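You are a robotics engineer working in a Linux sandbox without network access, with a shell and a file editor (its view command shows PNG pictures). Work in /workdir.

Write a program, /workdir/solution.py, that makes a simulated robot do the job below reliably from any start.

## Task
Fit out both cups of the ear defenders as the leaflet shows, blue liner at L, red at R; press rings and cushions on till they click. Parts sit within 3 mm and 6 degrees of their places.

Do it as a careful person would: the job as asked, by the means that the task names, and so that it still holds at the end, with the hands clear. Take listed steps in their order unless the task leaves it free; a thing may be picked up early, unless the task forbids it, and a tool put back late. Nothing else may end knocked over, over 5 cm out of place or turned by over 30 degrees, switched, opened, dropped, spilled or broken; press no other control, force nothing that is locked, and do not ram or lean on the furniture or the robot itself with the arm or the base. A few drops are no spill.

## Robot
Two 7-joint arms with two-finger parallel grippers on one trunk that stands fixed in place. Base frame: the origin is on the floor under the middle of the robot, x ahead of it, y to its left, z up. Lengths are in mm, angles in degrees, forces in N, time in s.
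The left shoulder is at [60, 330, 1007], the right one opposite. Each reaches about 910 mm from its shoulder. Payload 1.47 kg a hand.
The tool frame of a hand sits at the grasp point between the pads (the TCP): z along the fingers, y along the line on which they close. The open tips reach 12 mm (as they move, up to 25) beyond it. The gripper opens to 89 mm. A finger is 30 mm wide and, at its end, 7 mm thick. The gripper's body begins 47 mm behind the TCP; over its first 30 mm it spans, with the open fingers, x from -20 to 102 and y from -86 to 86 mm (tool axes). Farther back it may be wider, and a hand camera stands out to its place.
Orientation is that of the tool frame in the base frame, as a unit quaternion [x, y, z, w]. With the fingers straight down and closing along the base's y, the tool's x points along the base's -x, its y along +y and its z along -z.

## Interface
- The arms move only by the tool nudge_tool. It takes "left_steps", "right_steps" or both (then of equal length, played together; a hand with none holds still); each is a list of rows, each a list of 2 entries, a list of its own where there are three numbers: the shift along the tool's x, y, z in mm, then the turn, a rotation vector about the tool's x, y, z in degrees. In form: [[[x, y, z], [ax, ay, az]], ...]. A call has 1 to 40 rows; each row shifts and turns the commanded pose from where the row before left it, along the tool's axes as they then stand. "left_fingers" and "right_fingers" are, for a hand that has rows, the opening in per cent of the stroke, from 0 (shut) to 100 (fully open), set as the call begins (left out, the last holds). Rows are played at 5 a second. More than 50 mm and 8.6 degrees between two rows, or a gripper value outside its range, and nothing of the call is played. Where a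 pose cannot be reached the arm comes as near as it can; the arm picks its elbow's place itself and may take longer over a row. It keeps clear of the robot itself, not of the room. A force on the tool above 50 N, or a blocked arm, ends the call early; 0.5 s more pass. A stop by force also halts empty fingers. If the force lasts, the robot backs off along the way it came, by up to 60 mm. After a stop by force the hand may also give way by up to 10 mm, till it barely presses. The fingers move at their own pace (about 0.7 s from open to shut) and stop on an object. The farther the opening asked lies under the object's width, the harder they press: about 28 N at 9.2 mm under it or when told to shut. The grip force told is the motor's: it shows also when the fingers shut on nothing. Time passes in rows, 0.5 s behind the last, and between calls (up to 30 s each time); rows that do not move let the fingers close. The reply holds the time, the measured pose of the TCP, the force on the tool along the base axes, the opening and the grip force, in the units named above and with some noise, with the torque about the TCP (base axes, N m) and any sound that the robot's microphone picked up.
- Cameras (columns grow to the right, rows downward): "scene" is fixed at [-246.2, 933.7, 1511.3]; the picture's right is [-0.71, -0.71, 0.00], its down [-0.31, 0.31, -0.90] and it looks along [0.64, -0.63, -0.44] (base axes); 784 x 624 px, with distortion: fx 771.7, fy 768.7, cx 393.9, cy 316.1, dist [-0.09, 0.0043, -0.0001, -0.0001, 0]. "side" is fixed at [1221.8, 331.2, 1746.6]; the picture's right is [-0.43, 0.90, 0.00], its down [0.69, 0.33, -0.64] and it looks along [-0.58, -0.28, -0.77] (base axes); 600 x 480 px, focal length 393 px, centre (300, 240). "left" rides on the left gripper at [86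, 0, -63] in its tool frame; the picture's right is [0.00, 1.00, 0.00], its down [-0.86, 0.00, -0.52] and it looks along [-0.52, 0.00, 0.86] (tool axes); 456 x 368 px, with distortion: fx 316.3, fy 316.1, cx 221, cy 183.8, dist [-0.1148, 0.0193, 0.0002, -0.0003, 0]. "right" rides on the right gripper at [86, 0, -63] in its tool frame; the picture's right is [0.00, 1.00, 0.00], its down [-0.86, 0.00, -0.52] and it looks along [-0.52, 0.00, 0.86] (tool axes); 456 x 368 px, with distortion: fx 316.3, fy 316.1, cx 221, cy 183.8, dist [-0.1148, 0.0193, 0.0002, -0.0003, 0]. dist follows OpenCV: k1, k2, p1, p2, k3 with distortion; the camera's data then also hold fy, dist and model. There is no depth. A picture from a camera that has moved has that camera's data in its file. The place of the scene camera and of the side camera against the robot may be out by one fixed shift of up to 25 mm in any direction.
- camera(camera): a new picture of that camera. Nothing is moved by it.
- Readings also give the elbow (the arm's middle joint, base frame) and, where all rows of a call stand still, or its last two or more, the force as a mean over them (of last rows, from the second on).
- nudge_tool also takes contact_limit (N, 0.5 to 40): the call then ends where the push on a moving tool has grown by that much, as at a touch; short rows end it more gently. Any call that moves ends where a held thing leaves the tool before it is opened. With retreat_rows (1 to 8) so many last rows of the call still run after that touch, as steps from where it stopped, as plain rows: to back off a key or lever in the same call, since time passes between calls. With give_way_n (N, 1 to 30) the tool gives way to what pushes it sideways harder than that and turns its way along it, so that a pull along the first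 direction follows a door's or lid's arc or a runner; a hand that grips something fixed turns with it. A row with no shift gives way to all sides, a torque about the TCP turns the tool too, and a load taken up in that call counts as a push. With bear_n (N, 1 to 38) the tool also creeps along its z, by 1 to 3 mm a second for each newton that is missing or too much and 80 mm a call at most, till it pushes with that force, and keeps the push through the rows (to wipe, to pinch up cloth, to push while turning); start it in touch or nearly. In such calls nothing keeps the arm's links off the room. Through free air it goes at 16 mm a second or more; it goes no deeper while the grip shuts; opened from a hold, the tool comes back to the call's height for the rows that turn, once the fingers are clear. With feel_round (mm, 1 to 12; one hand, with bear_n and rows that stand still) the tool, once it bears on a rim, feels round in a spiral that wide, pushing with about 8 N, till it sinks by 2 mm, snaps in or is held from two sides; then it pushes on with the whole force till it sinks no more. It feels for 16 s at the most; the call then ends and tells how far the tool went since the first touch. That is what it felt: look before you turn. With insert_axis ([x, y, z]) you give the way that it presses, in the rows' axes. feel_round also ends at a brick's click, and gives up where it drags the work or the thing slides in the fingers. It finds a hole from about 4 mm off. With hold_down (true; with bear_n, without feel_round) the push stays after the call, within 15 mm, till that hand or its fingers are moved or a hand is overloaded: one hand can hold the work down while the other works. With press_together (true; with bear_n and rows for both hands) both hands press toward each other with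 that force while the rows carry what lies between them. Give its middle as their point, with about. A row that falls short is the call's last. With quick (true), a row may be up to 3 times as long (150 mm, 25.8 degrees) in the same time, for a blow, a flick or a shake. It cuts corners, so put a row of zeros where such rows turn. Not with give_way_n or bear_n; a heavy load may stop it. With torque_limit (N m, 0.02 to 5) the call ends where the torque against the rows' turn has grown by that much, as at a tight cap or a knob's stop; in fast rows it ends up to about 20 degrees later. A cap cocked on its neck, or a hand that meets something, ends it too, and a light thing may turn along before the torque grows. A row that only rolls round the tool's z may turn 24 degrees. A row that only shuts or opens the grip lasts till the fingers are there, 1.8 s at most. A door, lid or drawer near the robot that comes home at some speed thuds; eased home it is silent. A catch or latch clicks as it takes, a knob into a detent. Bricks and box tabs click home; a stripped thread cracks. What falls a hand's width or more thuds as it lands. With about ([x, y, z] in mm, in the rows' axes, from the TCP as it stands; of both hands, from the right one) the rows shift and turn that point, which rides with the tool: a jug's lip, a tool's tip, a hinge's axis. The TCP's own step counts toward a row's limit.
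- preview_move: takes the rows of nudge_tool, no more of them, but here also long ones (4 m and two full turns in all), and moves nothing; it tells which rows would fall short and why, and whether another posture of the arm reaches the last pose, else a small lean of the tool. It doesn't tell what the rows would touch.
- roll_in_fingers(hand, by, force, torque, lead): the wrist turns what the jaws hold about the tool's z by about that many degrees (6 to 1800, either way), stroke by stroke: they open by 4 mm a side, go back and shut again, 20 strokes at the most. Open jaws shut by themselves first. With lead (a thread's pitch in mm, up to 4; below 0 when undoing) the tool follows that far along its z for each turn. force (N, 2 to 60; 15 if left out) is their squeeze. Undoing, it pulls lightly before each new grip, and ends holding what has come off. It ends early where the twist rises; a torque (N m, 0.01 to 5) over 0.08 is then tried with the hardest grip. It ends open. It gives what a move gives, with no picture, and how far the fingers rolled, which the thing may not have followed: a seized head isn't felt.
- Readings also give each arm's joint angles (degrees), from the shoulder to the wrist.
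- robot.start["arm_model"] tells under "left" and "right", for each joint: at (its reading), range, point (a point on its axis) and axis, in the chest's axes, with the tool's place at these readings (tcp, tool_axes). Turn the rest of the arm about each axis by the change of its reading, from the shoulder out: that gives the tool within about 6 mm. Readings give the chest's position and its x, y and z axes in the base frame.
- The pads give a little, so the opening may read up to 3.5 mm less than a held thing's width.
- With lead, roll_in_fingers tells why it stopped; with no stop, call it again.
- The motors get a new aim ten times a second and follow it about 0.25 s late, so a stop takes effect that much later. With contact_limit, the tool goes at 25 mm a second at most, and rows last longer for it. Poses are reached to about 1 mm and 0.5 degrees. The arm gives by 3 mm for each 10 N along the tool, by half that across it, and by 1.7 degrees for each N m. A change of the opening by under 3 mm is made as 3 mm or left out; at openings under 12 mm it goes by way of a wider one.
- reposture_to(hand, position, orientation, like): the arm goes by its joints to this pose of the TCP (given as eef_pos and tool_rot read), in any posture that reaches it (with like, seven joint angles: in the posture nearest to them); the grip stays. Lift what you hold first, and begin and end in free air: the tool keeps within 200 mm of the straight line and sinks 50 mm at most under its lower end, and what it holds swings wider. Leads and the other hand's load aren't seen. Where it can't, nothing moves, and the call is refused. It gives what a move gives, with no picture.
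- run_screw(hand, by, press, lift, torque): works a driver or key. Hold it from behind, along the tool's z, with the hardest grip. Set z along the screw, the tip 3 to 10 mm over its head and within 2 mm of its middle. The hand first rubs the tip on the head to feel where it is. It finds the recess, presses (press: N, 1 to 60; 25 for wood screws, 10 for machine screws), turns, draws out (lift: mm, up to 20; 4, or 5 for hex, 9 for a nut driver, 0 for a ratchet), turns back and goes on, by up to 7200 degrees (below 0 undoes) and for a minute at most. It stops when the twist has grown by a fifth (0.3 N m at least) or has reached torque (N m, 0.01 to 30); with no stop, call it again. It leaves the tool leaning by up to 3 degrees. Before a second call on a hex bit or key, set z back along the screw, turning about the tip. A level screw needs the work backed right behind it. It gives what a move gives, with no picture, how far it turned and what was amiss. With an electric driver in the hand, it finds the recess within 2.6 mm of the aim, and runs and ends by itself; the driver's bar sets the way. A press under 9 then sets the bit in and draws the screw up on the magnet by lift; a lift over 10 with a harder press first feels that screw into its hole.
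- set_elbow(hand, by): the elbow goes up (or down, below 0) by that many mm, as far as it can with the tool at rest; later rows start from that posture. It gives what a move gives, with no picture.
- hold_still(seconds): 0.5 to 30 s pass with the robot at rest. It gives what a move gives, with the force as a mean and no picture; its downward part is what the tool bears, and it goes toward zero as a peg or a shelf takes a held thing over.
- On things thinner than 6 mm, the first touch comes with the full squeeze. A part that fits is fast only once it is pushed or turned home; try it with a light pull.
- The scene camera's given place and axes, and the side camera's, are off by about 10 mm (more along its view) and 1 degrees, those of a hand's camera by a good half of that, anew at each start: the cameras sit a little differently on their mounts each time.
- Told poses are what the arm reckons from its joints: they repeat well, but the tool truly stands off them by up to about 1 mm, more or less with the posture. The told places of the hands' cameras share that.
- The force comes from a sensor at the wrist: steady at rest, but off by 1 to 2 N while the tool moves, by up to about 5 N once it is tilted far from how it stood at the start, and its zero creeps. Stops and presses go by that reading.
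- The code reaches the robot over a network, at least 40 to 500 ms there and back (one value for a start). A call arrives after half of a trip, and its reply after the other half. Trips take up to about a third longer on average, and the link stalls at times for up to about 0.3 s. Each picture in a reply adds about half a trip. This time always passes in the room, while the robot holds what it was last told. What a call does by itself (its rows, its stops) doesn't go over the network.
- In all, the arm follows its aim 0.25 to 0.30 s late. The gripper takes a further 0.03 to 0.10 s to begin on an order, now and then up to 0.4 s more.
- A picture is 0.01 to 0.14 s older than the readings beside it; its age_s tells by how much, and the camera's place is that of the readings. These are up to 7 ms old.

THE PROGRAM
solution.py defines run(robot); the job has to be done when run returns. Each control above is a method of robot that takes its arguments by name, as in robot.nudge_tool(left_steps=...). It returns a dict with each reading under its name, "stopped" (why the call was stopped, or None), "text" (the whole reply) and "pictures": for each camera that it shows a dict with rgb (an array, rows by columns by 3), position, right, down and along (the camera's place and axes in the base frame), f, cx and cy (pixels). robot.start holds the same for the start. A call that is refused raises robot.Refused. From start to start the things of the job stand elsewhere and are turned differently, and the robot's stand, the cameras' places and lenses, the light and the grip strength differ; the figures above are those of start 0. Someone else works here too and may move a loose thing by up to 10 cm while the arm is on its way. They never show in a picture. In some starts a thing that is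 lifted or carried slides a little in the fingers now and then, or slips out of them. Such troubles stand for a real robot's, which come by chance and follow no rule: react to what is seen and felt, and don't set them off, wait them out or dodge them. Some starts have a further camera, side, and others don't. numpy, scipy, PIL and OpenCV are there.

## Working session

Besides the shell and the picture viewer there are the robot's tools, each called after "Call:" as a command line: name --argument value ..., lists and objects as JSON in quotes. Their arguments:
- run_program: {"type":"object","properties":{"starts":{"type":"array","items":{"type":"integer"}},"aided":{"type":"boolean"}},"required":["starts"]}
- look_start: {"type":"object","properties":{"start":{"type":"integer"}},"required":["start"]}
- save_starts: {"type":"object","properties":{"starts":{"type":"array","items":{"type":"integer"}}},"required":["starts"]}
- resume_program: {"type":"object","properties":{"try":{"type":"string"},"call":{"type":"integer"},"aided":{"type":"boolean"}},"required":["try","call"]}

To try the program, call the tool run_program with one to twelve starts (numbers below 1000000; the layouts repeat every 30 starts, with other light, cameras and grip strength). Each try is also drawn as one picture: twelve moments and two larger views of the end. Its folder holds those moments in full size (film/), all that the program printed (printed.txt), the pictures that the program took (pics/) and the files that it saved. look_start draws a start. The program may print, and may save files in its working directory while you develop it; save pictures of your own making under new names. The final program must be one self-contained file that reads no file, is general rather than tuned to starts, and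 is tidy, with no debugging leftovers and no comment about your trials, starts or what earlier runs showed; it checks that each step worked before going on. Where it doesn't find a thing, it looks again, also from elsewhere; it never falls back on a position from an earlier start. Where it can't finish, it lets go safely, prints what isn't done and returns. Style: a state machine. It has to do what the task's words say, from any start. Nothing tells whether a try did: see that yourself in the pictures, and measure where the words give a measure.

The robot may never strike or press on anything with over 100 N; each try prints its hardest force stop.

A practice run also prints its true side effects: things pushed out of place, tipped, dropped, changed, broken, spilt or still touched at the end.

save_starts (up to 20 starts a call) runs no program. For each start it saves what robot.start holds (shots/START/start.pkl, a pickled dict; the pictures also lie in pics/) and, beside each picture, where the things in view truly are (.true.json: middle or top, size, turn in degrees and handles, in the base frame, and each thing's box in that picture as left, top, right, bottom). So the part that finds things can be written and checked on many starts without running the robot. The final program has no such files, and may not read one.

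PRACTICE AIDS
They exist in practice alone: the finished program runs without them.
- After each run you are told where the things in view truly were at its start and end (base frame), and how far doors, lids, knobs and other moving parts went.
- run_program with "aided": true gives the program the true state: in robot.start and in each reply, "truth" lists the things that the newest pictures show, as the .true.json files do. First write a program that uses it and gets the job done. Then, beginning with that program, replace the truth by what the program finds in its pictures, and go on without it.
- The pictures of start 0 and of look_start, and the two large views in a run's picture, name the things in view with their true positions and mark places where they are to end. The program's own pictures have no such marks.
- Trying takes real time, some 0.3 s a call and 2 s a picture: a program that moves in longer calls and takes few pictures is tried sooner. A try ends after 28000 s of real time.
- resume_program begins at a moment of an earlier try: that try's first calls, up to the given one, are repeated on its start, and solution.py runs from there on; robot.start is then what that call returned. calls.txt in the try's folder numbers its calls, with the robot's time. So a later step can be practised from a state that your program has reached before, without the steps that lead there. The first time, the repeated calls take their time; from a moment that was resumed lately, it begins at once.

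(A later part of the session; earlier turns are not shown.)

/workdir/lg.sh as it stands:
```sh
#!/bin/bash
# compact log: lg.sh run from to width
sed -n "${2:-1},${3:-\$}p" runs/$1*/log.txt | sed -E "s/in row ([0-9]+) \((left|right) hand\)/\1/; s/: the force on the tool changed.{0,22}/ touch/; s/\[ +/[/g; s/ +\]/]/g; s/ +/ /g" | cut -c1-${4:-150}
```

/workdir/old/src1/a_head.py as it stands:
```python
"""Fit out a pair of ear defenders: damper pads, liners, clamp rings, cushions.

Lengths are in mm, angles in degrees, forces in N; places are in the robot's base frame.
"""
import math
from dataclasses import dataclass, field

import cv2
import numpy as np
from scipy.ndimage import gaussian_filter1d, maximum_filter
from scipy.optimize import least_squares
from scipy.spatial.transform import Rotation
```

```bash
cd /workdir; cat src/g_job.py
```

```text
# ---------------------------------------------------------------- the job

class Stuck(Exception):
    """The job can't go on."""


class Job:
    """The state machine. A state does one thing, checks it, and gives the next state."""

    MOST_VISITS = 8              # to one state within one step
    BENCH_X = 660.0              # the middle of what the arms can work on
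    FAR, NEAR = 370.0, 195.0     # the camera's distances for an overview and for a close look

    def __init__(self, robot):
        self.robot = robot
        self.hands = [Hand(robot, "left"), Hand(robot, "right")]
        self.hand = self.hands[0]    # the one at work; the other one rests
        self.trays = []
        self.loose = []              # (kind, pose) of the parts that lie about
        self.defenders = None
        self.sides = {}              # the side of the defenders that each letter is on
        self.done = 0                # how many of the steps
        self.begin_step()

    def begin_step(self):
        self.part = None             # where this step's part was last seen lying
        self.in_hand = None          # its pose in the tool's frame while it is held
        self.on_cup = False
        self.presses, self.clicked = 0, False
        self.visits = Counter()

    def run(self):
        state = self.prepare
        try:
            while state:
                self.visits[state.__name__] += 1
                if self.visits[state.__name__] > self.MOST_VISITS:
                    raise Stuck(f"'{state.__name__}' fails again and again")
                state = state()
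        except (Stuck, self.robot.Refused) as trouble:
            self.give_up(trouble)

    # ------------------------------------------------------------ what is known

    @property
    def kind(self):
        return STEPS[self.done][0]

    def cup(self, letter=None):
        """A cup's frame on the table; of this step's cup, if no letter is given."""
        return self.defenders @ Pose((CUP_X, self.sides[letter or STEPS[self.done][1]] * CUP_Y, 0))

    def last_in(self, letter=None):
        """The kind of part that last went home in a cup, or None."""
        kinds = [kind for kind, where in STEPS[:self.done] if where == (letter or STEPS[self.done][1])]
        return kinds[-1] if kinds else None

    def mouth(self, letter=None):
        """How high a cup stands now."""
        last = self.last_in(letter)
        return max(CUP_RIM, last.seat + last.height if last else 0)

    def looks(self):
        """What the defenders should show now."""
        steps = STEPS[:self.done + self.on_cup]
        last = {self.sides.get(letter): kind for kind, letter in steps}
        return defenders_shape({side: cup_top(last.get(side)) for side in (1, -1)})

    @property
    def edge(self):
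        """The table reaches at least as near to the robot as the trays on it."""
        return min(tray(TRAY.edges[:, :3])[:, 0].min() for tray in self.trays)

    def floor_at(self, point):
        in_tray = any(np.abs(tray.inverse()(point)[:2]).max() < 105 for tray in self.trays)
        return TABLE + TRAY_FLOOR * in_tray

    def room(self, above=TABLE):
        """The room between all that stands higher than `above`, except this step's part."""
        areas = [self.defenders(area) for area in defenders_areas()]
        areas += [pose(kind.outline) for kind, pose in self.loose if apart(pose.p, self.part.p) > 15]
        rims = [tray(oval(108, 108, TRAY_RIM, power=20)[:, :3]) for tray in self.trays]
        return Room(*([outline for outline in group if outline[:, 2].max() > above] for group in (areas, rims)))

    def free_place(self):
        """The place nearest to where the part lay at which it lies flat and is easy to take."""
        room, kind, start = self.room(), self.kind, self.part.facing(0)
        body = np.vstack([kind.outline, kind.outline / 2])
        for distance, direction in itertools.product(range(0, 160, 10), (6, 5, 7, 4, 8, 3, 9, 2, 10, 1, 11, 0)):
            shift = turn("z", 30 * direction) @ [distance, 0, 0]
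            place = Pose.level(*(start.p + shift)[:2], self.floor_at(start.p + shift), start.yaw)
            if (room(place(body)).min() > 4 and min(stand_offs(room, kind, place) or [0]) >= 6
                    and self.edge + 45 < place.p[0] < self.edge + 230 and self.hand.lean_for(place)):
                return place
        raise Stuck(f"there is no free place for the {kind.name}")

    # ------------------------------------------------------------ looking

    def use(self, hand):
        if hand is not self.hand:
            self.hand.rest()
            self.hand = hand
        if hand.wound_up:
            hand.rest()

    def use_nearer_hand(self, point):
        self.use(min(self.hands, key=lambda hand: apart(hand.shoulder, point)))

    def take_stock(self, view):
        """Bring the list of loose parts up to date with a picture."""
        def is_loose(pose):
            fitted = [self.cup(letter).p for _, letter in STEPS[:self.done]]
            return self.edge - 20 < pose.p[0] < self.edge + 280 and all(apart(pose.p, p) > 25 for p in fitted)

        seen = [(kind, pose) for kind, pose in view.parts() if is_loose(pose)]
        self.loose = seen + [(kind, pose) for kind, pose in self.loose
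                             if view.share_in_sight(pose(kind.outline)) < 0.9
                             and all(apart(pose.p, other.p) > 35 for _, other in seen)]

    def overview(self, point):
        """Look down from high up, and note the tray and the parts that show."""
        view = self.hand.look_at(point, self.FAR)
        tray = view.tray()
        if tray and view.share_in_sight(tray(TRAY.edges[:, :3])) > 0.7:
            self.trays = [tray] + [other for other in self.trays if apart(other.p, tray.p) > 200]
        if self.trays:
            self.take_stock(view)
        return view

    def follow_defenders(self, view):
        """Find the defenders where they should be; tells whether they are."""
        pose = view.find_near(self.looks(), [self.defenders], 12, LEVEL)
        if pose:
            self.defenders = pose
        return bool(pose)

    def see_held(self, view):
        """Measure how the part sits in the fingers; gives its pose, or None if it is gone."""
        guess = view.tool @ self.in_hand
        guesses = [guess.changed(np.array([0, 0, sag, 0, dip, 0])) for sag, dip in ((0, 0), (-4, 0), (0, 9), (0, -9))]
        pose = view.find_near(self.kind.shape, guesses, 10, IN_FINGERS)
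        self.in_hand = view.tool.inverse() @ pose if pose else None
        return pose

    def see_askew(self, view, point):
        """This step's part near the point, however it leans; None if it isn't there."""
        ground = on_table(*point[:2])
        planes = [Pose(ground + UP * height) for height in (2, 12, 22, 33, 44, 58)]
        for tilt, direction, under in itertools.product((12, 24, 36), range(0, 360, 45), (2, 24)):
            axis = turn("z", direction) @ [tilt, 0, 0]
            planes.append(Pose(ground + UP * (under + 35 * math.sin(math.radians(tilt))), spin(axis)))
        found = view.find(self.kind.shape, planes, (35, 35), range(-90, 90, 8), 1.3, FREE, 12)
        return found[0][1] if found else None

    # ------------------------------------------------------------ states: getting ready

    def prepare(self):
        for hand in self.hands:
            hand.turn_out()
        return self.survey

    def survey(self):
        """Each hand finds the tray on its side, and from the parts in it how its camera sits."""
        for hand in self.hands:
            if hand.mount is hand.told_mount:
                self.use(hand)
                if not self.calibrate():
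                    return self.survey
        return self.find_defenders

    def calibrate(self):
        hand = self.hand
        x, y = ((0, 270), (30, 180), (-40, 350), (50, 350))[(self.visits["survey"] - 1) % 4]
        views = [hand.look_at(on_table(self.BENCH_X + x, y * hand.outward), self.FAR)]
        heights = (-8, 2, 12)
        tray = views[0].tray(heights)
        parts = [(kind, pose) for kind, pose in views[0].parts(heights) if tray and apart(pose.p, tray.p) < 115]
        if len(parts) < 2:
            return False
        for aside, heading in ((55, 0), (0, 38), (0, -38), (-55, 0)):
            views.append(hand.look_at(on_table(tray.p[0] - 10, tray.p[1] + aside), 230, heading))
        sightings = []
        for view, (number, (kind, pose)) in itertools.product(views, enumerate(parts)):
            guesses = [Pose.level(*pose.p[:2], TABLE + height, pose.yaw) for height in (-8, -2, 4, 10, 16)]
            seen = view.find_near(kind.shape, guesses, 20, (3, 3, 4, 0, 0, 5))
            if seen:
                lying = Pose((*seen.p[:2], TABLE + TRAY_FLOOR), seen.R)
                sightings.append((view, number, lying, view.trace(kind.shape, seen, 2)))
        if len({view for view, *_ in sightings}) < len(views):
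            return False
        mount, agreement = solve_mount(hand.told_mount, sightings)
        if agreement < 0.7:
            return False
        hand.mount = mount
        self.overview(on_table(tray.p[0] - 25, tray.p[1]))
        return True

    def find_defenders(self):
        """Look for the defenders, first where they were last, and read their tags."""
        spots = [on_table(self.BENCH_X + x, y) for x, y in ((20, 0), (-30, 70), (70, -70), (70, 70), (-30, -70))]
        for spot in ([self.defenders.p - [25, 0, 0]] if self.defenders else []) + spots:
            view = self.overview(spot)
            plane, reach = view.ground(0)
            for _, pose in view.find(self.looks(), [plane], reach, range(0, 360, 3), 2.0, LEVEL, 8):
                sides = view.tags(pose)
                if sorted(sides.values()) == [-1, 1]:
                    self.defenders, self.sides = pose, sides
                    return self.arrange
        raise Stuck("the ear defenders are nowhere to be seen")

    def arrange(self):
        """Slide the defenders by their band till they face the robot and both arms reach both cups."""
        areas = [tray(TRAY.edges[:, :3]) for tray in self.trays] + [pose(kind.outline) for kind, pose in self.loose
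                                                                     if apart(pose.p, self.defenders.p) > 115]
        planner = SlidePlanner(self.hands, self.defenders, Room(areas), self.edge)
        plan = planner.plan() if planner.is_needed() else None
        if plan is None:
            return self.check if self.on_cup else self.choose_part
        hand, grip, lean, way = plan
        self.use(hand)
        planned = self.defenders
        view = hand.look_at(planned((-15, 0, 0)), 260, np.clip(wrap((planned @ grip).yaw), -30, 30))
        if not self.follow_defenders(view):
            return self.find_defenders
        grip = self.defenders @ grip
        if hand.come_down(tips_at(grip.p, grip.yaw, lean, 10), opening=34):
            hand.grip(0)
            if 5 < hand.opening < 16:
                hold = self.defenders.inverse() @ hand.pose
                hand.move(*(pose @ hold for pose in way), pace=20, contact_limit=12)
                self.defenders = Pose.level(*(hand.pose @ hold.inverse()).p[:2], TABLE, (hand.pose @ hold.inverse()).yaw)
            hand.grip(30)
        hand.rise_to(CLEAR, pace=15)
        return self.find_defenders

    # ------------------------------------------------------------ states: fetching a part

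    def choose_part(self):
        if self.done == len(STEPS):
            return self.finish
        poses = [pose for kind, pose in self.loose if kind is self.kind]
        if not poses:
            return self.search_part
        self.part = min(poses, key=lambda pose: apart(pose.p, self.cup().p))
        self.use_nearer_hand(self.part.p)
        return self.approach

    def search_part(self):
        """Look over the bench for a part that isn't where it should be."""
        spots = [tray.p - [25, 0, 0] for tray in self.trays] + [on_table(self.edge + 110, y) for y in (0, 140, -140, 400, -400)]
        last = self.part.p if self.part else self.hand.tips
        for spot in [on_table(*last[:2])] + sorted(spots, key=lambda spot: apart(spot, last)):
            self.use_nearer_hand(spot)
            view = self.overview(spot)
            if any(kind is self.kind for kind, _ in self.loose):
                return self.choose_part
            for point in view.patches(self.kind.shape):
                self.part = self.see_askew(view, point)
                if self.part and all(apart(self.part.p, self.cup(letter).p) > 25 for _, letter in STEPS[:self.done]):
                    return self.approach
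        raise Stuck(f"the {self.kind.name} is nowhere to be seen")

    def approach(self):
        """Look at the part from close by, and see whether it can be taken as it lies."""
        kind, expected = self.kind, self.part
        view = self.hand.look_at(expected.p, self.NEAR)
        self.take_stock(view)
        flat = [pose for other, pose in self.loose if other is kind and apart(pose.p, expected.p) < 50]
        self.part = flat[0] if flat else self.see_askew(view, expected.p)
        if self.part is None:
            self.part = expected
            return self.search_part
        if apart(self.part.p, expected.p) > 15:
            return self.approach
        if flat:
            lying = Pose.level(*self.part.p[:2], self.floor_at(self.part.p), self.part.yaw)
            self.part = view.fit(kind.shape, lying, LEVEL)[0]
        return self.pick

    def pick(self):
        """Take the part by its two long sides."""
        hand, kind, part = self.hand, self.kind, self.part.facing(0)
        lean = hand.lean_for(part, self.cup().shifted(UP * CUP_RIM))
        offs = stand_offs(self.room(above=part.p[2] + kind.hold - 1), kind, part)
        if lean is None or offs is None or part.tilt > 10:
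            return self.shove
        opening, shut = kind.width + sum(offs), kind.width - kind.squeeze

        def grip_pose():
            return tips_at(part((-3, (offs[0] - offs[1]) / 2, kind.hold)), part.yaw, lean,
                           kind.width if kind is RING else shut)

        if not hand.come_down(grip_pose().shifted(UP * (kind.height + 6)), opening):
            return self.approach
        part = hand.look().find_near(kind.shape, [part], 5, LEVEL if part.tilt < 1 else NEARLY_LEVEL)
        if part is None:
            return self.approach
        hand.go(grip_pose().shifted(UP * (kind.height + 4)), within=0.6)
        if hand.sink(hand.pose.p[2] - grip_pose().p[2], force=3, pace=3):
            return self.shove if self.visits["pick"] % 2 == 0 else self.approach
        hand.grip(shut)
        self.part, self.in_hand = part, hand.pose.inverse() @ part
        self.in_hand.p[1] = 0
        self.loose = [(other, pose) for other, pose in self.loose if apart(pose.p, part.p) > 15]
        self.on_cup = False
        return self.carry

    def shove(self):
        """Draw the part with the shut fingers, set on it or in its hole, to where it is easy to take."""
        hand, kind, part, place = self.hand, self.kind, self.part, self.free_place()
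        level = Pose.level(*part.p, 0)
        lean = hand.lean_for(level)
        if lean is None:
            raise Stuck(f"the {kind.name} is out of reach")
        if hand.come_down(tips_at(part((0, 0, kind.height)) + [-5, 0, 8], 0, lean, 0), opening=0):
            hand.sink(hand.tips[2] - self.floor_at(part.p) - 3, force=3, pace=2)
            shift = (place.p - part.p) * [1, 1, 0]
            shift *= 1 + (10 if kind.clicks else 3) / max(np.linalg.norm(shift), 1)
            hand.move(hand.pose.shifted(shift), pace=4, contact_limit=10)
            self.part = place
        self.on_cup = False
        return self.approach

    def put_down(self):
        """Lay the held part down in a free place, and look for the defenders anew."""
        hand, place = self.hand, self.free_place()
        goal = place.shifted(UP) @ self.in_hand.inverse()
        hand.go(Pose((*goal.p[:2], hand.pose.p[2]), goal.R), pace=25)
        hand.sink(hand.pose.p[2] - goal.p[2], force=3)
        hand.grip(self.kind.width + 10)
        self.in_hand, self.part = None, place
        self.loose.append((self.kind, place))
        return self.find_defenders

    # ------------------------------------------------------------ states: fitting it

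    def carry(self):
        """Bring the part to just before its cup, where both are in one picture."""
        hand, cup = self.hand, self.cup()
        height = max(self.mouth(letter) for letter in self.sides) + 14
        goal = cup @ Pose((-78, 0, height)) @ self.in_hand.inverse()
        arrived = hand.rise_to(TABLE + height + self.kind.hold, pace=12) and hand.go(goal, pace=25)
        view = hand.look()
        held = self.see_held(view)
        if held is None:
            return self.part_lost
        if not arrived:
            if not hand.reply["stopped"]:
                hand.rest()
            return self.carry
        if held.tilt > 15 or hand.lean_for(cup.shifted(UP * CUP_RIM), leans=[180 - hand.pose.tilt]) is None:
            return self.put_down
        view.hide(held(self.kind.outline * [1.06, 1.06, 1]))
        seen = view.find_near(cup_top(self.last_in()), [cup], 14, LEVEL)
        if seen is None:
            return self.put_down
        self.defenders = seen @ cup.inverse() @ self.defenders
        return self.set_in

    def set_in(self):
        """Line the part up over the cup, lower it into the mouth and let it go."""
        hand, kind, cup = self.hand, self.kind, self.cup()
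        over = cup.shifted(UP * (self.mouth() + 4))
        for _ in range(3):
            goal = over @ self.in_hand.inverse()
            arrived = hand.go(Pose((*goal.p[:2], max(goal.p[2], hand.pose.p[2])), goal.R), goal, pace=15, within=0.4)
            view = hand.look()
            held = self.see_held(view)
            if held is None:
                return self.part_lost
            view.hide(held(kind.outline * [1.06, 1.06, 1]))
            if held.tilt > 15 or not view.bears_out(self.looks(), self.defenders):
                return self.carry
            if apart(held.p, over.p) < 0.7 and abs(wrap(held.yaw - over.yaw)) < 1.2 and held.tilt < 4:
                break
        else:
            if not arrived:
                return self.carry
        hand.sink(min(held.p[2] - kind.seat - 1, hand.tips[2] - CUP_RIM - 0.8) - TABLE, force=3, pace=2)
        hand.grip(kind.width + 10)
        hand.rise_to(hand.tips[2] + 20, pace=7)
        self.in_hand, self.on_cup, self.presses = None, True, 0
        return self.check

    def part_lost(self):
        self.part = Pose(on_table(*self.hand.tips[:2]))
        return self.search_part

    def check(self):
        """See how the part sits on its cup."""
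        hand, kind = self.hand, self.kind
        view = hand.look_at(self.cup()((-12, 0, kind.seat)), self.NEAR, self.cup().yaw)
        if not self.follow_defenders(view):
            return self.find_defenders
        cup = self.cup()
        part = view.find_near(kind.shape, [cup.shifted(UP * (kind.seat + 1))], 4, NEARLY_LEVEL)
        part = part or self.see_askew(view, cup.p)
        if part is None:
            self.on_cup = False
            return self.part_lost
        self.part = part = part.facing(cup.yaw)
        off = cup.inverse() @ part
        aside, turned = apart(off.p, (0, 0)), abs(off.yaw)
        if aside < 2.5 and turned < 4 and off.p[2] < kind.seat + 2.5 and off.tilt < 4 and self.clicked == kind.clicks:
            print(f"The {kind.name} is home at {STEPS[self.done][1]}.")
            self.done += 1
            self.begin_step()
            return self.choose_part
        if self.presses < 3 and (aside < 6 and turned < 10 or off.p[2] < self.mouth() - 6):
            return self.press
        return self.pick

    def press(self):
        """Press the part home: foam lightly where it stands highest, a ring or cushion till it clicks."""
        hand, kind, cup, part = self.hand, self.kind, self.cup(), self.part
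        uphill = -(cup.R.T @ part.R[:, 2])[:2] * 200
        if kind.clicks:
            spot, opening, force = (np.clip(uphill[0], -12, 12) * (self.presses > 0), 0), 46, 23 + 6 * self.presses
        else:
            spot, opening, force = np.clip(uphill, (-24, -14), (8, 14)), 0, 4
        point = cup((*spot, part(kind.outline)[:, 2].max() - TABLE + 5))
        lean = hand.lean_for(Pose(point, cup.R), leans=(12, *LEANS)) or LEANS[-1]
        self.presses += 1
        if hand.come_down(tips_at(point, cup.yaw, lean, opening), opening):
            hand.go(tips_at(point, cup.yaw, lean, opening), within=0.6)
            hand.sink(hand.tips[2] - TABLE - kind.seat, force=3, pace=2)
            hand.sink(18, force=force, pace=1)
            self.clicked |= kind.clicks and "snap" in str(hand.reply.get("heard"))
        return self.check

    # ------------------------------------------------------------ states: ending

    def finish(self):
        for hand in self.hands:
            hand.rest()
        print("Both cups are fitted out.")

    def give_up(self, trouble):
        """Lay down what is held, take the hands away, and tell what is left."""
        print(f"Stopped: {trouble}.")
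        print("Not done:", ", ".join(f"{kind.name} at {letter}" for kind, letter in STEPS[self.done:]))


def run(robot):
    Job(robot).run()
```

```bash
cd /workdir; ./lg.sh 007 25 70 190
```

```text
 picture 8
 58 r n13 o89 [609.9 -267.3 870.2] y-38 l20 op88.8 g0.0 F[1 -1 0] j[-40 118 -5 35 52] 
 picture 9
 61 r n8 o89 [604.8 -336.8 869.3] y-0 l20 op88.8 g0.1 F[0 0 -1] j[-25 125 12 24 -10] 
 picture 10
 68 r n7 o89 [620.4 -288.1 1012.4] y-0 l20 op88.8 g0.1 F[0 0 0] j[-25 110 0 47 4] 
 picture 11
## stock cla[688 -225] cla[688 -321] cus[582 -226] cus[582 -322] dam[708 299] blu[602 209] red[604 302] dam[705 205] trays [635 -276] [655 253]
## mount True [-7.4 1.1 5.2] [-2.4 1.6 3.9]
== 0 find_defenders
 73 r n11 o89 [686.6 -5.9 1010.8] y0 l20 op88.8 g0.0 F[1 0 0] j[-18 61 2 64 27] 
 picture 12
## stock blu[606 207] cla[688 -225] dam[707 206] cla[688 -321] cus[582 -226] cus[582 -322] dam[708 299] red[604 302] trays [635 -276] [655 253]
## defenders [680.1 -20.6 750.] y2.5 t0.0 {'L': 1, 'R': -1}
== 0 arrange
== 0 choose_part
 79 r n14 [469. -330.3 1001.3] y0 l20 op88.8 g0.0 F[1 0 0] j[-29 139 -21 49 16] 
== 0 approach
 82 l n11 o89 [673.9 202.9 827.1] y0 l20 op88.8 g0.0 F[0 0 0] j[-1 106 -8 26 19] 
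 picture 13
## stock dam[709 300] dam[706 206] blu[601 209] cla[688 -225] cla[688 -321] cus[582 -226] cus[582 -322] red[604 302] trays [635 -276] [655 253]
== 0 pick
 85 l n3 o72 [701.7 207. 821.9] y-5 l20 op72.0 g0.1 F[0 0 0] j[2 100 -7 28 12] 
 88 l n10 cl4 [701.8 206.9 785.6] y-5 l20 op72.0 g0.1 F[0 -1 0] j[1 100 -7 23 12] 
 picture 14
## near m0.89 [705.4 206.3 754.] y-4.9 t0.0 d [-0.7 0.2 0.] [0. 0. -0.3]
 90 l n3 [700.1 207. 784.7] y-5 l20 op72.0 g0.1 F[0 0 0] j[2 101 -7 23 12] 
 93 l n9 cl3 [700.2 207. 764.4] y-5 l20 op72.0 g0.0 F[0 -1 0] j[1 101 -7 21 12] 
 95 l n3 o42 [702.3 206.7 759.9] y-5 l20 op43.9 g4.6 F[0 0 1] j[1 101 -7 21 12] 
== 0 carry
 97 l n6 [701.7 206.7 804.3] y-5 l20 op43.9 g4.6 F[0 -1 0] j[2 101 -7 26 11] 
 100 l n10 [636.6 43.4 806.] y3 l20 op43.9 g4.4 F[0 0 0] j[-6 101 -14 30 42] 
 picture 15
## near m-1.00 None
== 0 part_lost
== 0 search_part
 102 l n3 [636.8 43.1 820.9] y2 l20 op43.9 g4.4 F[0 0 0] j[-6 100 -14 32 42] 
 104 l n7 o89 [637.6 40.4 995.8] y0 l20 op88.8 g0.0 F[0 0 0] j[-3 86 -10 54 34] 
 picture 16
## stock blu[603 207] red[603 301] dam[709 300] cla[688 -225] cla[688 -321] cus[582 -226] cus[582 -322] trays [635 -276] [655 253]
== 0 choose_part
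== 0 approach
 109 l n11 o89 [677. 298.7 827.5] y-0 l20 op88.8 g0.1 F[0 -1 0] j[-4 110 1 23 3] 
 picture 17
## stock red[606 303] dam[709 300] blu[603 207] cla[688 -225] cla[688 -321] cus[582 -226] cus[582 -322] trays [635 -276] [655 253]
== 0 pick
```

```bash
cd /workdir; cat src/a_head.py src/b_geom.py src/c_things.py src/e_hand.py
```

```text
"""Fit out a pair of ear defenders: damper pads, liners, clamp rings, cushions.

The class Job is the state machine: each of its states is a method that gives the next one.
Lengths are in mm, angles in degrees, forces in N; places are in the robot's base frame.
"""
import heapq
import itertools
import math
from collections import Counter
from dataclasses import dataclass

import cv2
import numpy as np
from scipy import ndimage
from scipy.optimize import least_squares
from scipy.spatial.transform import Rotation

# ---------------------------------------------------------------- geometry

UP = np.array([0.0, 0.0, 1.0])


def wrap(angle, period=360.0):
    return (angle + period / 2) % period - period / 2


def turn(axis, angle):
    return Rotation.from_euler(axis, angle, degrees=True).as_matrix()


def spin(vector):
    return Rotation.from_rotvec(np.radians(vector)).as_matrix()


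def spin_of(matrix):
    return np.degrees(Rotation.from_matrix(matrix).as_rotvec())


class Pose:
    """A rigid frame: its origin p, and its axes as the columns of R."""

    def __init__(self, p=(0, 0, 0), R=None):
        self.p = np.array(p, float)
        self.R = np.eye(3) if R is None else np.array(R, float)

    @staticmethod
    def level(x, y, z, yaw):
        return Pose((x, y, z), turn("z", yaw))

    def __matmul__(self, other):
        return Pose(self.p + self.R @ other.p, self.R @ other.R)

    def __call__(self, points):
        return np.asarray(points, float) @ self.R.T + self.p

    def inverse(self):
        return Pose(-self.R.T @ self.p, self.R.T)

    def shifted(self, shift):
        return Pose(self.p + shift, self.R)

    def changed(self, change):
        """Shifted along (first three numbers) and turned about (last three) its own axes."""
        return self @ Pose(change[:3], spin(change[3:]))

    def facing(self, heading):
        """The same pose of a two-ended thing, with its x toward the heading."""
        if abs(wrap(self.yaw - heading)) <= 90:
            return self
        return Pose(self.p, self.R @ turn("z", 180))

    @property
    def yaw(self):
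        return math.degrees(math.atan2(self.R[1, 0], self.R[0, 0]))

    @property
    def tilt(self):
        return math.degrees(math.acos(min(1.0, self.R[2, 2])))


def apart(a, b):
    return float(np.linalg.norm(np.asarray(a)[:2] - np.asarray(b)[:2]))


def loop(points, height, wall=0.0, rounding=0.0):
    """An edge that runs anticlockwise round a body.

    Its rows hold x, y, z, the outward normal's x and y, the depth of the wall under the edge and
    the radius to which the edge is rounded.
    """
    along = np.gradient(points, axis=0)
    along /= np.linalg.norm(along, axis=1)[:, None]
    ones = np.ones(len(points))
    return np.column_stack([points, height * ones, along[:, 1], -along[:, 0], wall * ones, rounding * ones])


def oval(half_length, half_width, height, count=72, power=2.4, hole=False, **profile):
    """The outline that cups and parts share: a superellipse, long along x."""
    t = (np.arange(-1, count + 1) + 0.5) * 2 * np.pi / count * (-1 if hole else 1)
    ray = np.column_stack([np.cos(t), np.sin(t)])
    ray /= (np.abs(ray) ** power).sum(axis=1, keepdims=True) ** (1 / power)
    return loop(ray * [half_length, half_width], height, **profile)[1:-1]


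def arc(radius, height, first=0.0, last=345.0, count=24, **profile):
    t = np.radians(np.linspace(first, last, count))
    return loop(radius * np.column_stack([np.cos(t), np.sin(t)]), height, **profile)


def moved(edge, x, y, z=0.0):
    return edge + [x, y, z, 0, 0, 0, 0]


class Room:
    """How far places on the table are from the nearest of some areas and lines."""

    CORNER, SIZE = np.array([300.0, -800.0]), (900, 1600)

    def __init__(self, areas, lines=()):
        free = np.ones(self.SIZE, np.uint8)
        for area in areas:
            cv2.fillPoly(free, [self.cells(area)[:, ::-1]], 0)
        for line in lines:
            cv2.polylines(free, [self.cells(line)[:, ::-1]], True, 0, 5)
        self.distance = cv2.distanceTransform(free, cv2.DIST_L2, 5)

    def cells(self, points):
        return np.clip(np.rint(points[..., :2] - self.CORNER), 0, np.subtract(self.SIZE, 1)).astype(np.int32)

    def __call__(self, points):
        cells = self.cells(points)
        return self.distance[cells[..., 0], cells[..., 1]]


# ---------------------------------------------------------------- the things of the job

TABLE = 750.0                    # height of the table's top; the heights below are over it
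TRAY_FLOOR, TRAY_RIM = 4.0, 11.0
CUP_RIM, BAND_TOP = 36.0, 26.0
HIGHEST = 59.0                   # a finished cup

# The defenders' frame has its origin in their middle and its x from the band toward the cups.
CUP_X, CUP_Y, TAG_X, BAND_X, BAND_RADIUS = 40.0, 66.0, -32.0, -41.0, 63.5

# Colours are told against the table's wood, as logarithms: red to green, blue to green, brightness.
TAG_COLOURS = {"L": (-0.6, 1.15, -0.2), "R": (0.6, 0.63, -0.2)}
TAG = arc(7.5, BAND_TOP)[:, :3]


class Shape:
    """What a thing shows from above, in its own frame (origin in the middle of its foot).

    Its colour is read on the face's points; least is the likeness that a find has to reach.
    """

    def __init__(self, edges, least, face=(), colour=None):
        self.edges, self.least, self.colour = np.vstack(edges), least, colour
        self.face = np.vstack(face)[:, :3] if len(face) else None
        self.level = float(self.edges[0, 2])


def liner_shape(colour):
    return Shape([oval(38.7, 27.6, 10, wall=10)], 0.55, [oval(35, 24, 10, 36), oval(27, 19, 10, 36)], colour)


PAD_SHAPE = Shape([oval(38.9, 28, 16, wall=16)], 0.75,
                  [oval(35, 24, 16, 24), oval(25, 16, 16, 24), oval(12, 7, 16, 24)], (-0.26, 0.72, -0.2))
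RING_SHAPE = Shape([oval(43, 32.1, 10.8), oval(28.6, 17.7, 15.7, 48, hole=True)], 0.7,
                   [oval(39, 28, 11, 36), oval(36, 25, 11, 36)], (-0.21, 0.63, 0.45))
CUSHION_SHAPE = Shape([oval(44.7, 33.6, 11, rounding=9.5), oval(26.6, 15.6, 9, 48, hole=True, rounding=11)], 0.5,
                      [oval(40, 29, 17, 36), oval(33, 22, 17, 36)], (-0.21, 0.65, -0.9))
CUP = Shape([oval(43.3, 32.3, CUP_RIM), oval(40.2, 29.2, CUP_RIM - 0.7, 48, hole=True)], 0.5)
TRAY = Shape([oval(110, 110, TRAY_RIM - 1, 120, power=20, wall=10)], 0.55,
             [oval(100, 100, TRAY_FLOOR, power=20)], (-0.38, 0.78, 0.25))


@dataclass(frozen=True, eq=False)
class Kind:
    """A kind of part, and how it is handled."""
    name: str
    shape: Shape
    length: float
    width: float
    height: float
    seat: float                  # height of its foot when it is home
    hold: float                  # height of the finger tips over its foot in the grip
    squeeze: float               # how far the opening asked lies under its width
    clicks: bool = False         # it has a hole, is pressed beside that, and clicks home

    @property
    def outline(self):
        return oval(self.length / 2, self.width / 2, self.height, 36)[:, :3]


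PAD = Kind("damper pad", PAD_SHAPE, 78, 56, 16, seat=4, hold=5, squeeze=14)
BLUE_LINER = Kind("blue liner", liner_shape((-0.78, 1.3, -0.55)), 78, 56, 10, seat=20, hold=2.5, squeeze=11)
RED_LINER = Kind("red liner", liner_shape((0.83, 0.58, -0.55)), 78, 56, 10, seat=20, hold=2.5, squeeze=11)
RING = Kind("clamp ring", RING_SHAPE, 86, 64, 15.5, seat=30.2, hold=3, squeeze=10, clicks=True)
CUSHION = Kind("cushion", CUSHION_SHAPE, 90, 68, 18, seat=41, hold=4, squeeze=12, clicks=True)
KINDS = (PAD, BLUE_LINER, RED_LINER, RING, CUSHION)

# The leaflet's steps, in its order.
STEPS = ((PAD, "L"), (PAD, "R"), (BLUE_LINER, "L"), (RED_LINER, "R"),
         (RING, "L"), (RING, "R"), (CUSHION, "L"), (CUSHION, "R"))


def cup_top(kind):
    """What a cup shows from above when that kind of part was the last to go in."""
    return Shape([moved(kind.shape.edges, 0, 0, kind.seat)], 0.5) if kind and kind.clicks else CUP


def defenders_shape(tops):
    """tops tells the cups' shapes by their side: 1 (toward the frame's y) or -1."""
    band = (arc(BAND_RADIUS + 4.5, BAND_TOP, 98, 262, 40, wall=BAND_TOP),
            arc(BAND_RADIUS - 4.5, BAND_TOP, 262, 98, 40, wall=BAND_TOP))
    return Shape([moved(top.edges, CUP_X, side * CUP_Y) for side, top in tops.items()]
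                 + [moved(arc(9.5, BAND_TOP), TAG_X, side * CUP_Y) for side in tops]
                 + [moved(edge, BAND_X, 0) for edge in band], 0.5)


def defenders_areas():
    """The areas that the defenders cover, as outlines at their heights."""
    band = np.vstack([arc(BAND_RADIUS + 5, BAND_TOP, 90, 270, 16), arc(BAND_RADIUS - 5, BAND_TOP, 270, 90, 10)])
    yoke = np.array([(5, 41), (-17, 41), (-38, 38), (-56, 12), (-88, 12)], float)
    yoke = loop(np.vstack([yoke, yoke[::-1] * [1, -1]]), BAND_TOP)
    areas = [moved(band, BAND_X, 0)]
    for side in (1, -1):
        areas += [moved(outline, CUP_X, side * CUP_Y) for outline in (yoke, oval(44, 33, CUP_RIM, 20))]
    return [area[:, :3] for area in areas]


# ---------------------------------------------------------------- moving

FINGER_HALF_WIDTH = 15.0
STROKE = 88.8
LEANS = (20, 25, 30, 35, 40, 45)     # the fingers lean outward no more than the reach needs
SPARE_REACH = 15.0
CLEAR = TABLE + HIGHEST + 12         # empty fingers travel above this height
STILL = [[0.0, 0.0, 0.0], [0.0, 0.0, 0.0]]


def hand_axes(heading, lean):
    """Fingers down, the camera's side toward the heading, and leaning that way."""
    return turn("z", heading) @ turn("x", 180) @ turn("y", lean)


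def corner(opening):
    """The lowest corner of leaning fingers, midway between them, in the tool's frame."""
    return np.array([-FINGER_HALF_WIDTH, 0.0, finger_length(opening)])


def tips_at(point, heading, lean, opening):
    axes = hand_axes(heading, lean)
    return Pose(point - axes @ corner(opening), axes)


class Hand:
    """One arm with its gripper and camera."""

    def __init__(self, robot, side):
        self.robot, self.side, self.reply = robot, side, robot.start
        self.told_mount = self.pose.inverse() @ camera_pose(robot.start["pictures"][side])
        self.mount = self.told_mount
        model = robot.start["arm_model"][side]
        joints = np.array(model["point"])
        self.shoulder = joints[1] + robot.start["chest position"]
        self.span = np.linalg.norm(joints[3] - joints[1]) + np.linalg.norm(joints[4] - joints[3])
        fingers, to_tool = np.array(model["tool_axes"])[2], model["tcp"] - joints[4]
        self.wrist_length = abs(to_tool @ fingers)
        self.wrist_offset = np.linalg.norm(np.cross(to_tool, fingers))
        self.roll_sense = math.copysign(1.0, model["axis"][6][2])
        self.outward = math.copysign(1.0, self.shoulder[1])
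        self.rest_pose = Pose(self.shoulder + [420, 0, 10], hand_axes(0, LEANS[0]))

    def read(self, name):
        return self.reply[f"{self.side}_{name}"]

    @property
    def pose(self):
        return Pose(self.read("eef_pos"), Rotation.from_quat(self.read("tool_rot")).as_matrix())

    @property
    def opening(self):
        return float(np.clip(self.read("opening"), 0.0, STROKE))

    @property
    def tips(self):
        return self.pose(corner(self.opening))

    @property
    def wound_up(self):
        """Whether upper arm or forearm have rolled so far that the arm may run into its stops."""
        joints = self.read("joint angles")
        return abs(joints[2]) > 60 or abs(joints[4]) > 75

    def spare_reach(self, tips, heading, lean):
        """How far the arm is from full stretch with its finger tips at these points."""
        heading, lean = np.radians(heading), math.radians(lean)
        ahead = np.stack([np.cos(heading), np.sin(heading), 0 * heading], -1)
        fingers = math.sin(lean) * ahead - math.cos(lean) * UP
        across = math.cos(lean) * ahead + math.sin(lean) * UP
        wrist = tips + FINGER_HALF_WIDTH * across - (self.wrist_length + 20) * fingers - self.shoulder
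        along = (wrist * fingers).sum(-1)
        aside = np.sqrt((wrist * wrist).sum(-1) - along * along) - self.wrist_offset
        return self.span - np.hypot(along, aside)

    def lean_for(self, *places, leans=LEANS):
        """The least lean at which the arm can work at all of these poses and above them, or None."""
        for lean in leans:
            if all(self.spare_reach(place.p + UP * rise, place.yaw, lean) > SPARE_REACH
                   for place in places for rise in (0, 70)):
                return lean
        return None

    def eye_on(self, point, distance, heading=0.0):
        """The pose from which the camera has the point in the middle of its picture."""
        for lean in LEANS:
            axes = hand_axes(heading, lean)
            pose = Pose(point - axes @ self.mount((0, 0, distance)), axes)
            if self.spare_reach(pose(corner(50)), heading, lean) > SPARE_REACH:
                break
        return pose

    def play(self, rows, opening=None, **options):
        order = {f"{self.side}_steps": rows, **options}
        if opening is not None:
            order[f"{self.side}_fingers"] = float(np.clip(100 * opening / STROKE, 0, 100))
        self.reply = self.robot.nudge_tool(**order)
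        return self.reply["stopped"]

    def move(self, *goals, pace=35.0, opening=None, **options):
        """Go through the poses in straight lines; gives the reason if the move was stopped."""
        rows, here = [], self.pose
        for goal in goals:
            shift, swing = goal.p - here.p, spin_of(here.R.T @ goal.R)
            count = max(1, math.ceil(np.linalg.norm(shift) / pace), math.ceil(np.linalg.norm(swing) / 7))
            for i in range(count):
                axes = here.R @ spin(swing * i / count)
                rows.append([(axes.T @ shift / count).tolist(), (swing / count).tolist()])
            here = goal
        rows += [STILL] * 2
        for i in range(0, len(rows), 40):
            if self.play(rows[i:i + 40], opening, **options):
                break
        return self.reply["stopped"]

    def is_at(self, goal, within):
        off = self.pose.inverse() @ goal
        return np.linalg.norm(off.p) <= within and np.linalg.norm(spin_of(off.R)) < 0.5 + within / 2

    def go(self, *goals, within=3.0, **options):
        """Move, and make up for what is left over; tells whether the hand got there."""
        goal = goals[-1]
        stopped = self.move(*goals, **options)
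        for _ in range(2):
            if stopped or self.is_at(goal, within) or not self.is_at(goal, 15):
                break
            stopped = self.move(goal, pace=10)
        return not stopped and self.is_at(goal, within + 1)

    def rise_to(self, height, **options):
        """Lift the finger tips straight up to that height, unless they are above it."""
        rise = height - self.tips[2]
        return rise < 3 or not self.move(self.pose.shifted(UP * rise), **{"pace": 20.0, **options})

    def cross(self, goal, **options):
        """Travel above everything to a pose in free air; tells whether the hand got there."""
        self.rise_to(CLEAR)
        if self.go(goal, **options):
            return True
        self.rest()
        return self.go(goal, **options)

    def sink(self, depth, force=4.0, pace=4.0):
        """Go straight down by up to depth; tells whether something pushed back on the way."""
        return bool(self.move(self.pose.shifted(-UP * depth), pace=pace, contact_limit=force))

    def come_down(self, goal, opening):
        """Travel to above a pose and lower the hand to it with care; tells whether it got there."""
        rise = max(0.0, CLEAR - goal(corner(opening))[2])
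        return (self.cross(goal.shifted(UP * rise), opening=opening, within=1.5)
                and not self.sink(self.pose.p[2] - goal.p[2], pace=5))

    def grip(self, opening):
        self.play([STILL] * 3, opening)

    def turn_out(self):
        """Roll the hand half round, so that its camera is on the far side, and take it to its rest."""
        way = -math.copysign(1.0, self.read("joint angles")[6]) * self.roll_sense
        start = self.pose
        halfway = [start.p[0], *(start.p[1:] + self.rest_pose.p[1:]) / 2]
        self.go(Pose(halfway, hand_axes(start.yaw + 90 * way, 0)), self.rest_pose)
        self.rest()

    def rest(self):
        """Withdraw to in front of the shoulder, and there unwind the arm if it needs it."""
        if not self.is_at(self.rest_pose, 5):
            self.rise_to(CLEAR + 30)
            self.go(self.rest_pose)
        if self.wound_up or not self.is_at(self.rest_pose, 5):
            straight = np.multiply(self.read("joint angles"), [0, 1, 0, 1, 0, 0, 0]) + [0, 0, 0, 0, 0, 30, 0]
            self.reply = self.robot.reposture_to(
                hand=self.side, position=self.rest_pose.p.tolist(),
                orientation=Rotation.from_matrix(self.rest_pose.R).as_quat().tolist(), like=straight.tolist())

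    def look(self):
        picture = self.robot.camera(camera=self.side)["pictures"][self.side]
        # The camera's axes are told more finely than the tool's.
        tool = Pose(self.pose.p, camera_pose(picture).R @ self.told_mount.R.T)
        return View(picture, tool, self.opening, self.mount)

    def look_at(self, point, distance, heading=0.0, opening=STROKE):
        self.cross(self.eye_on(point, distance, heading), opening=opening)
        return self.look()
```

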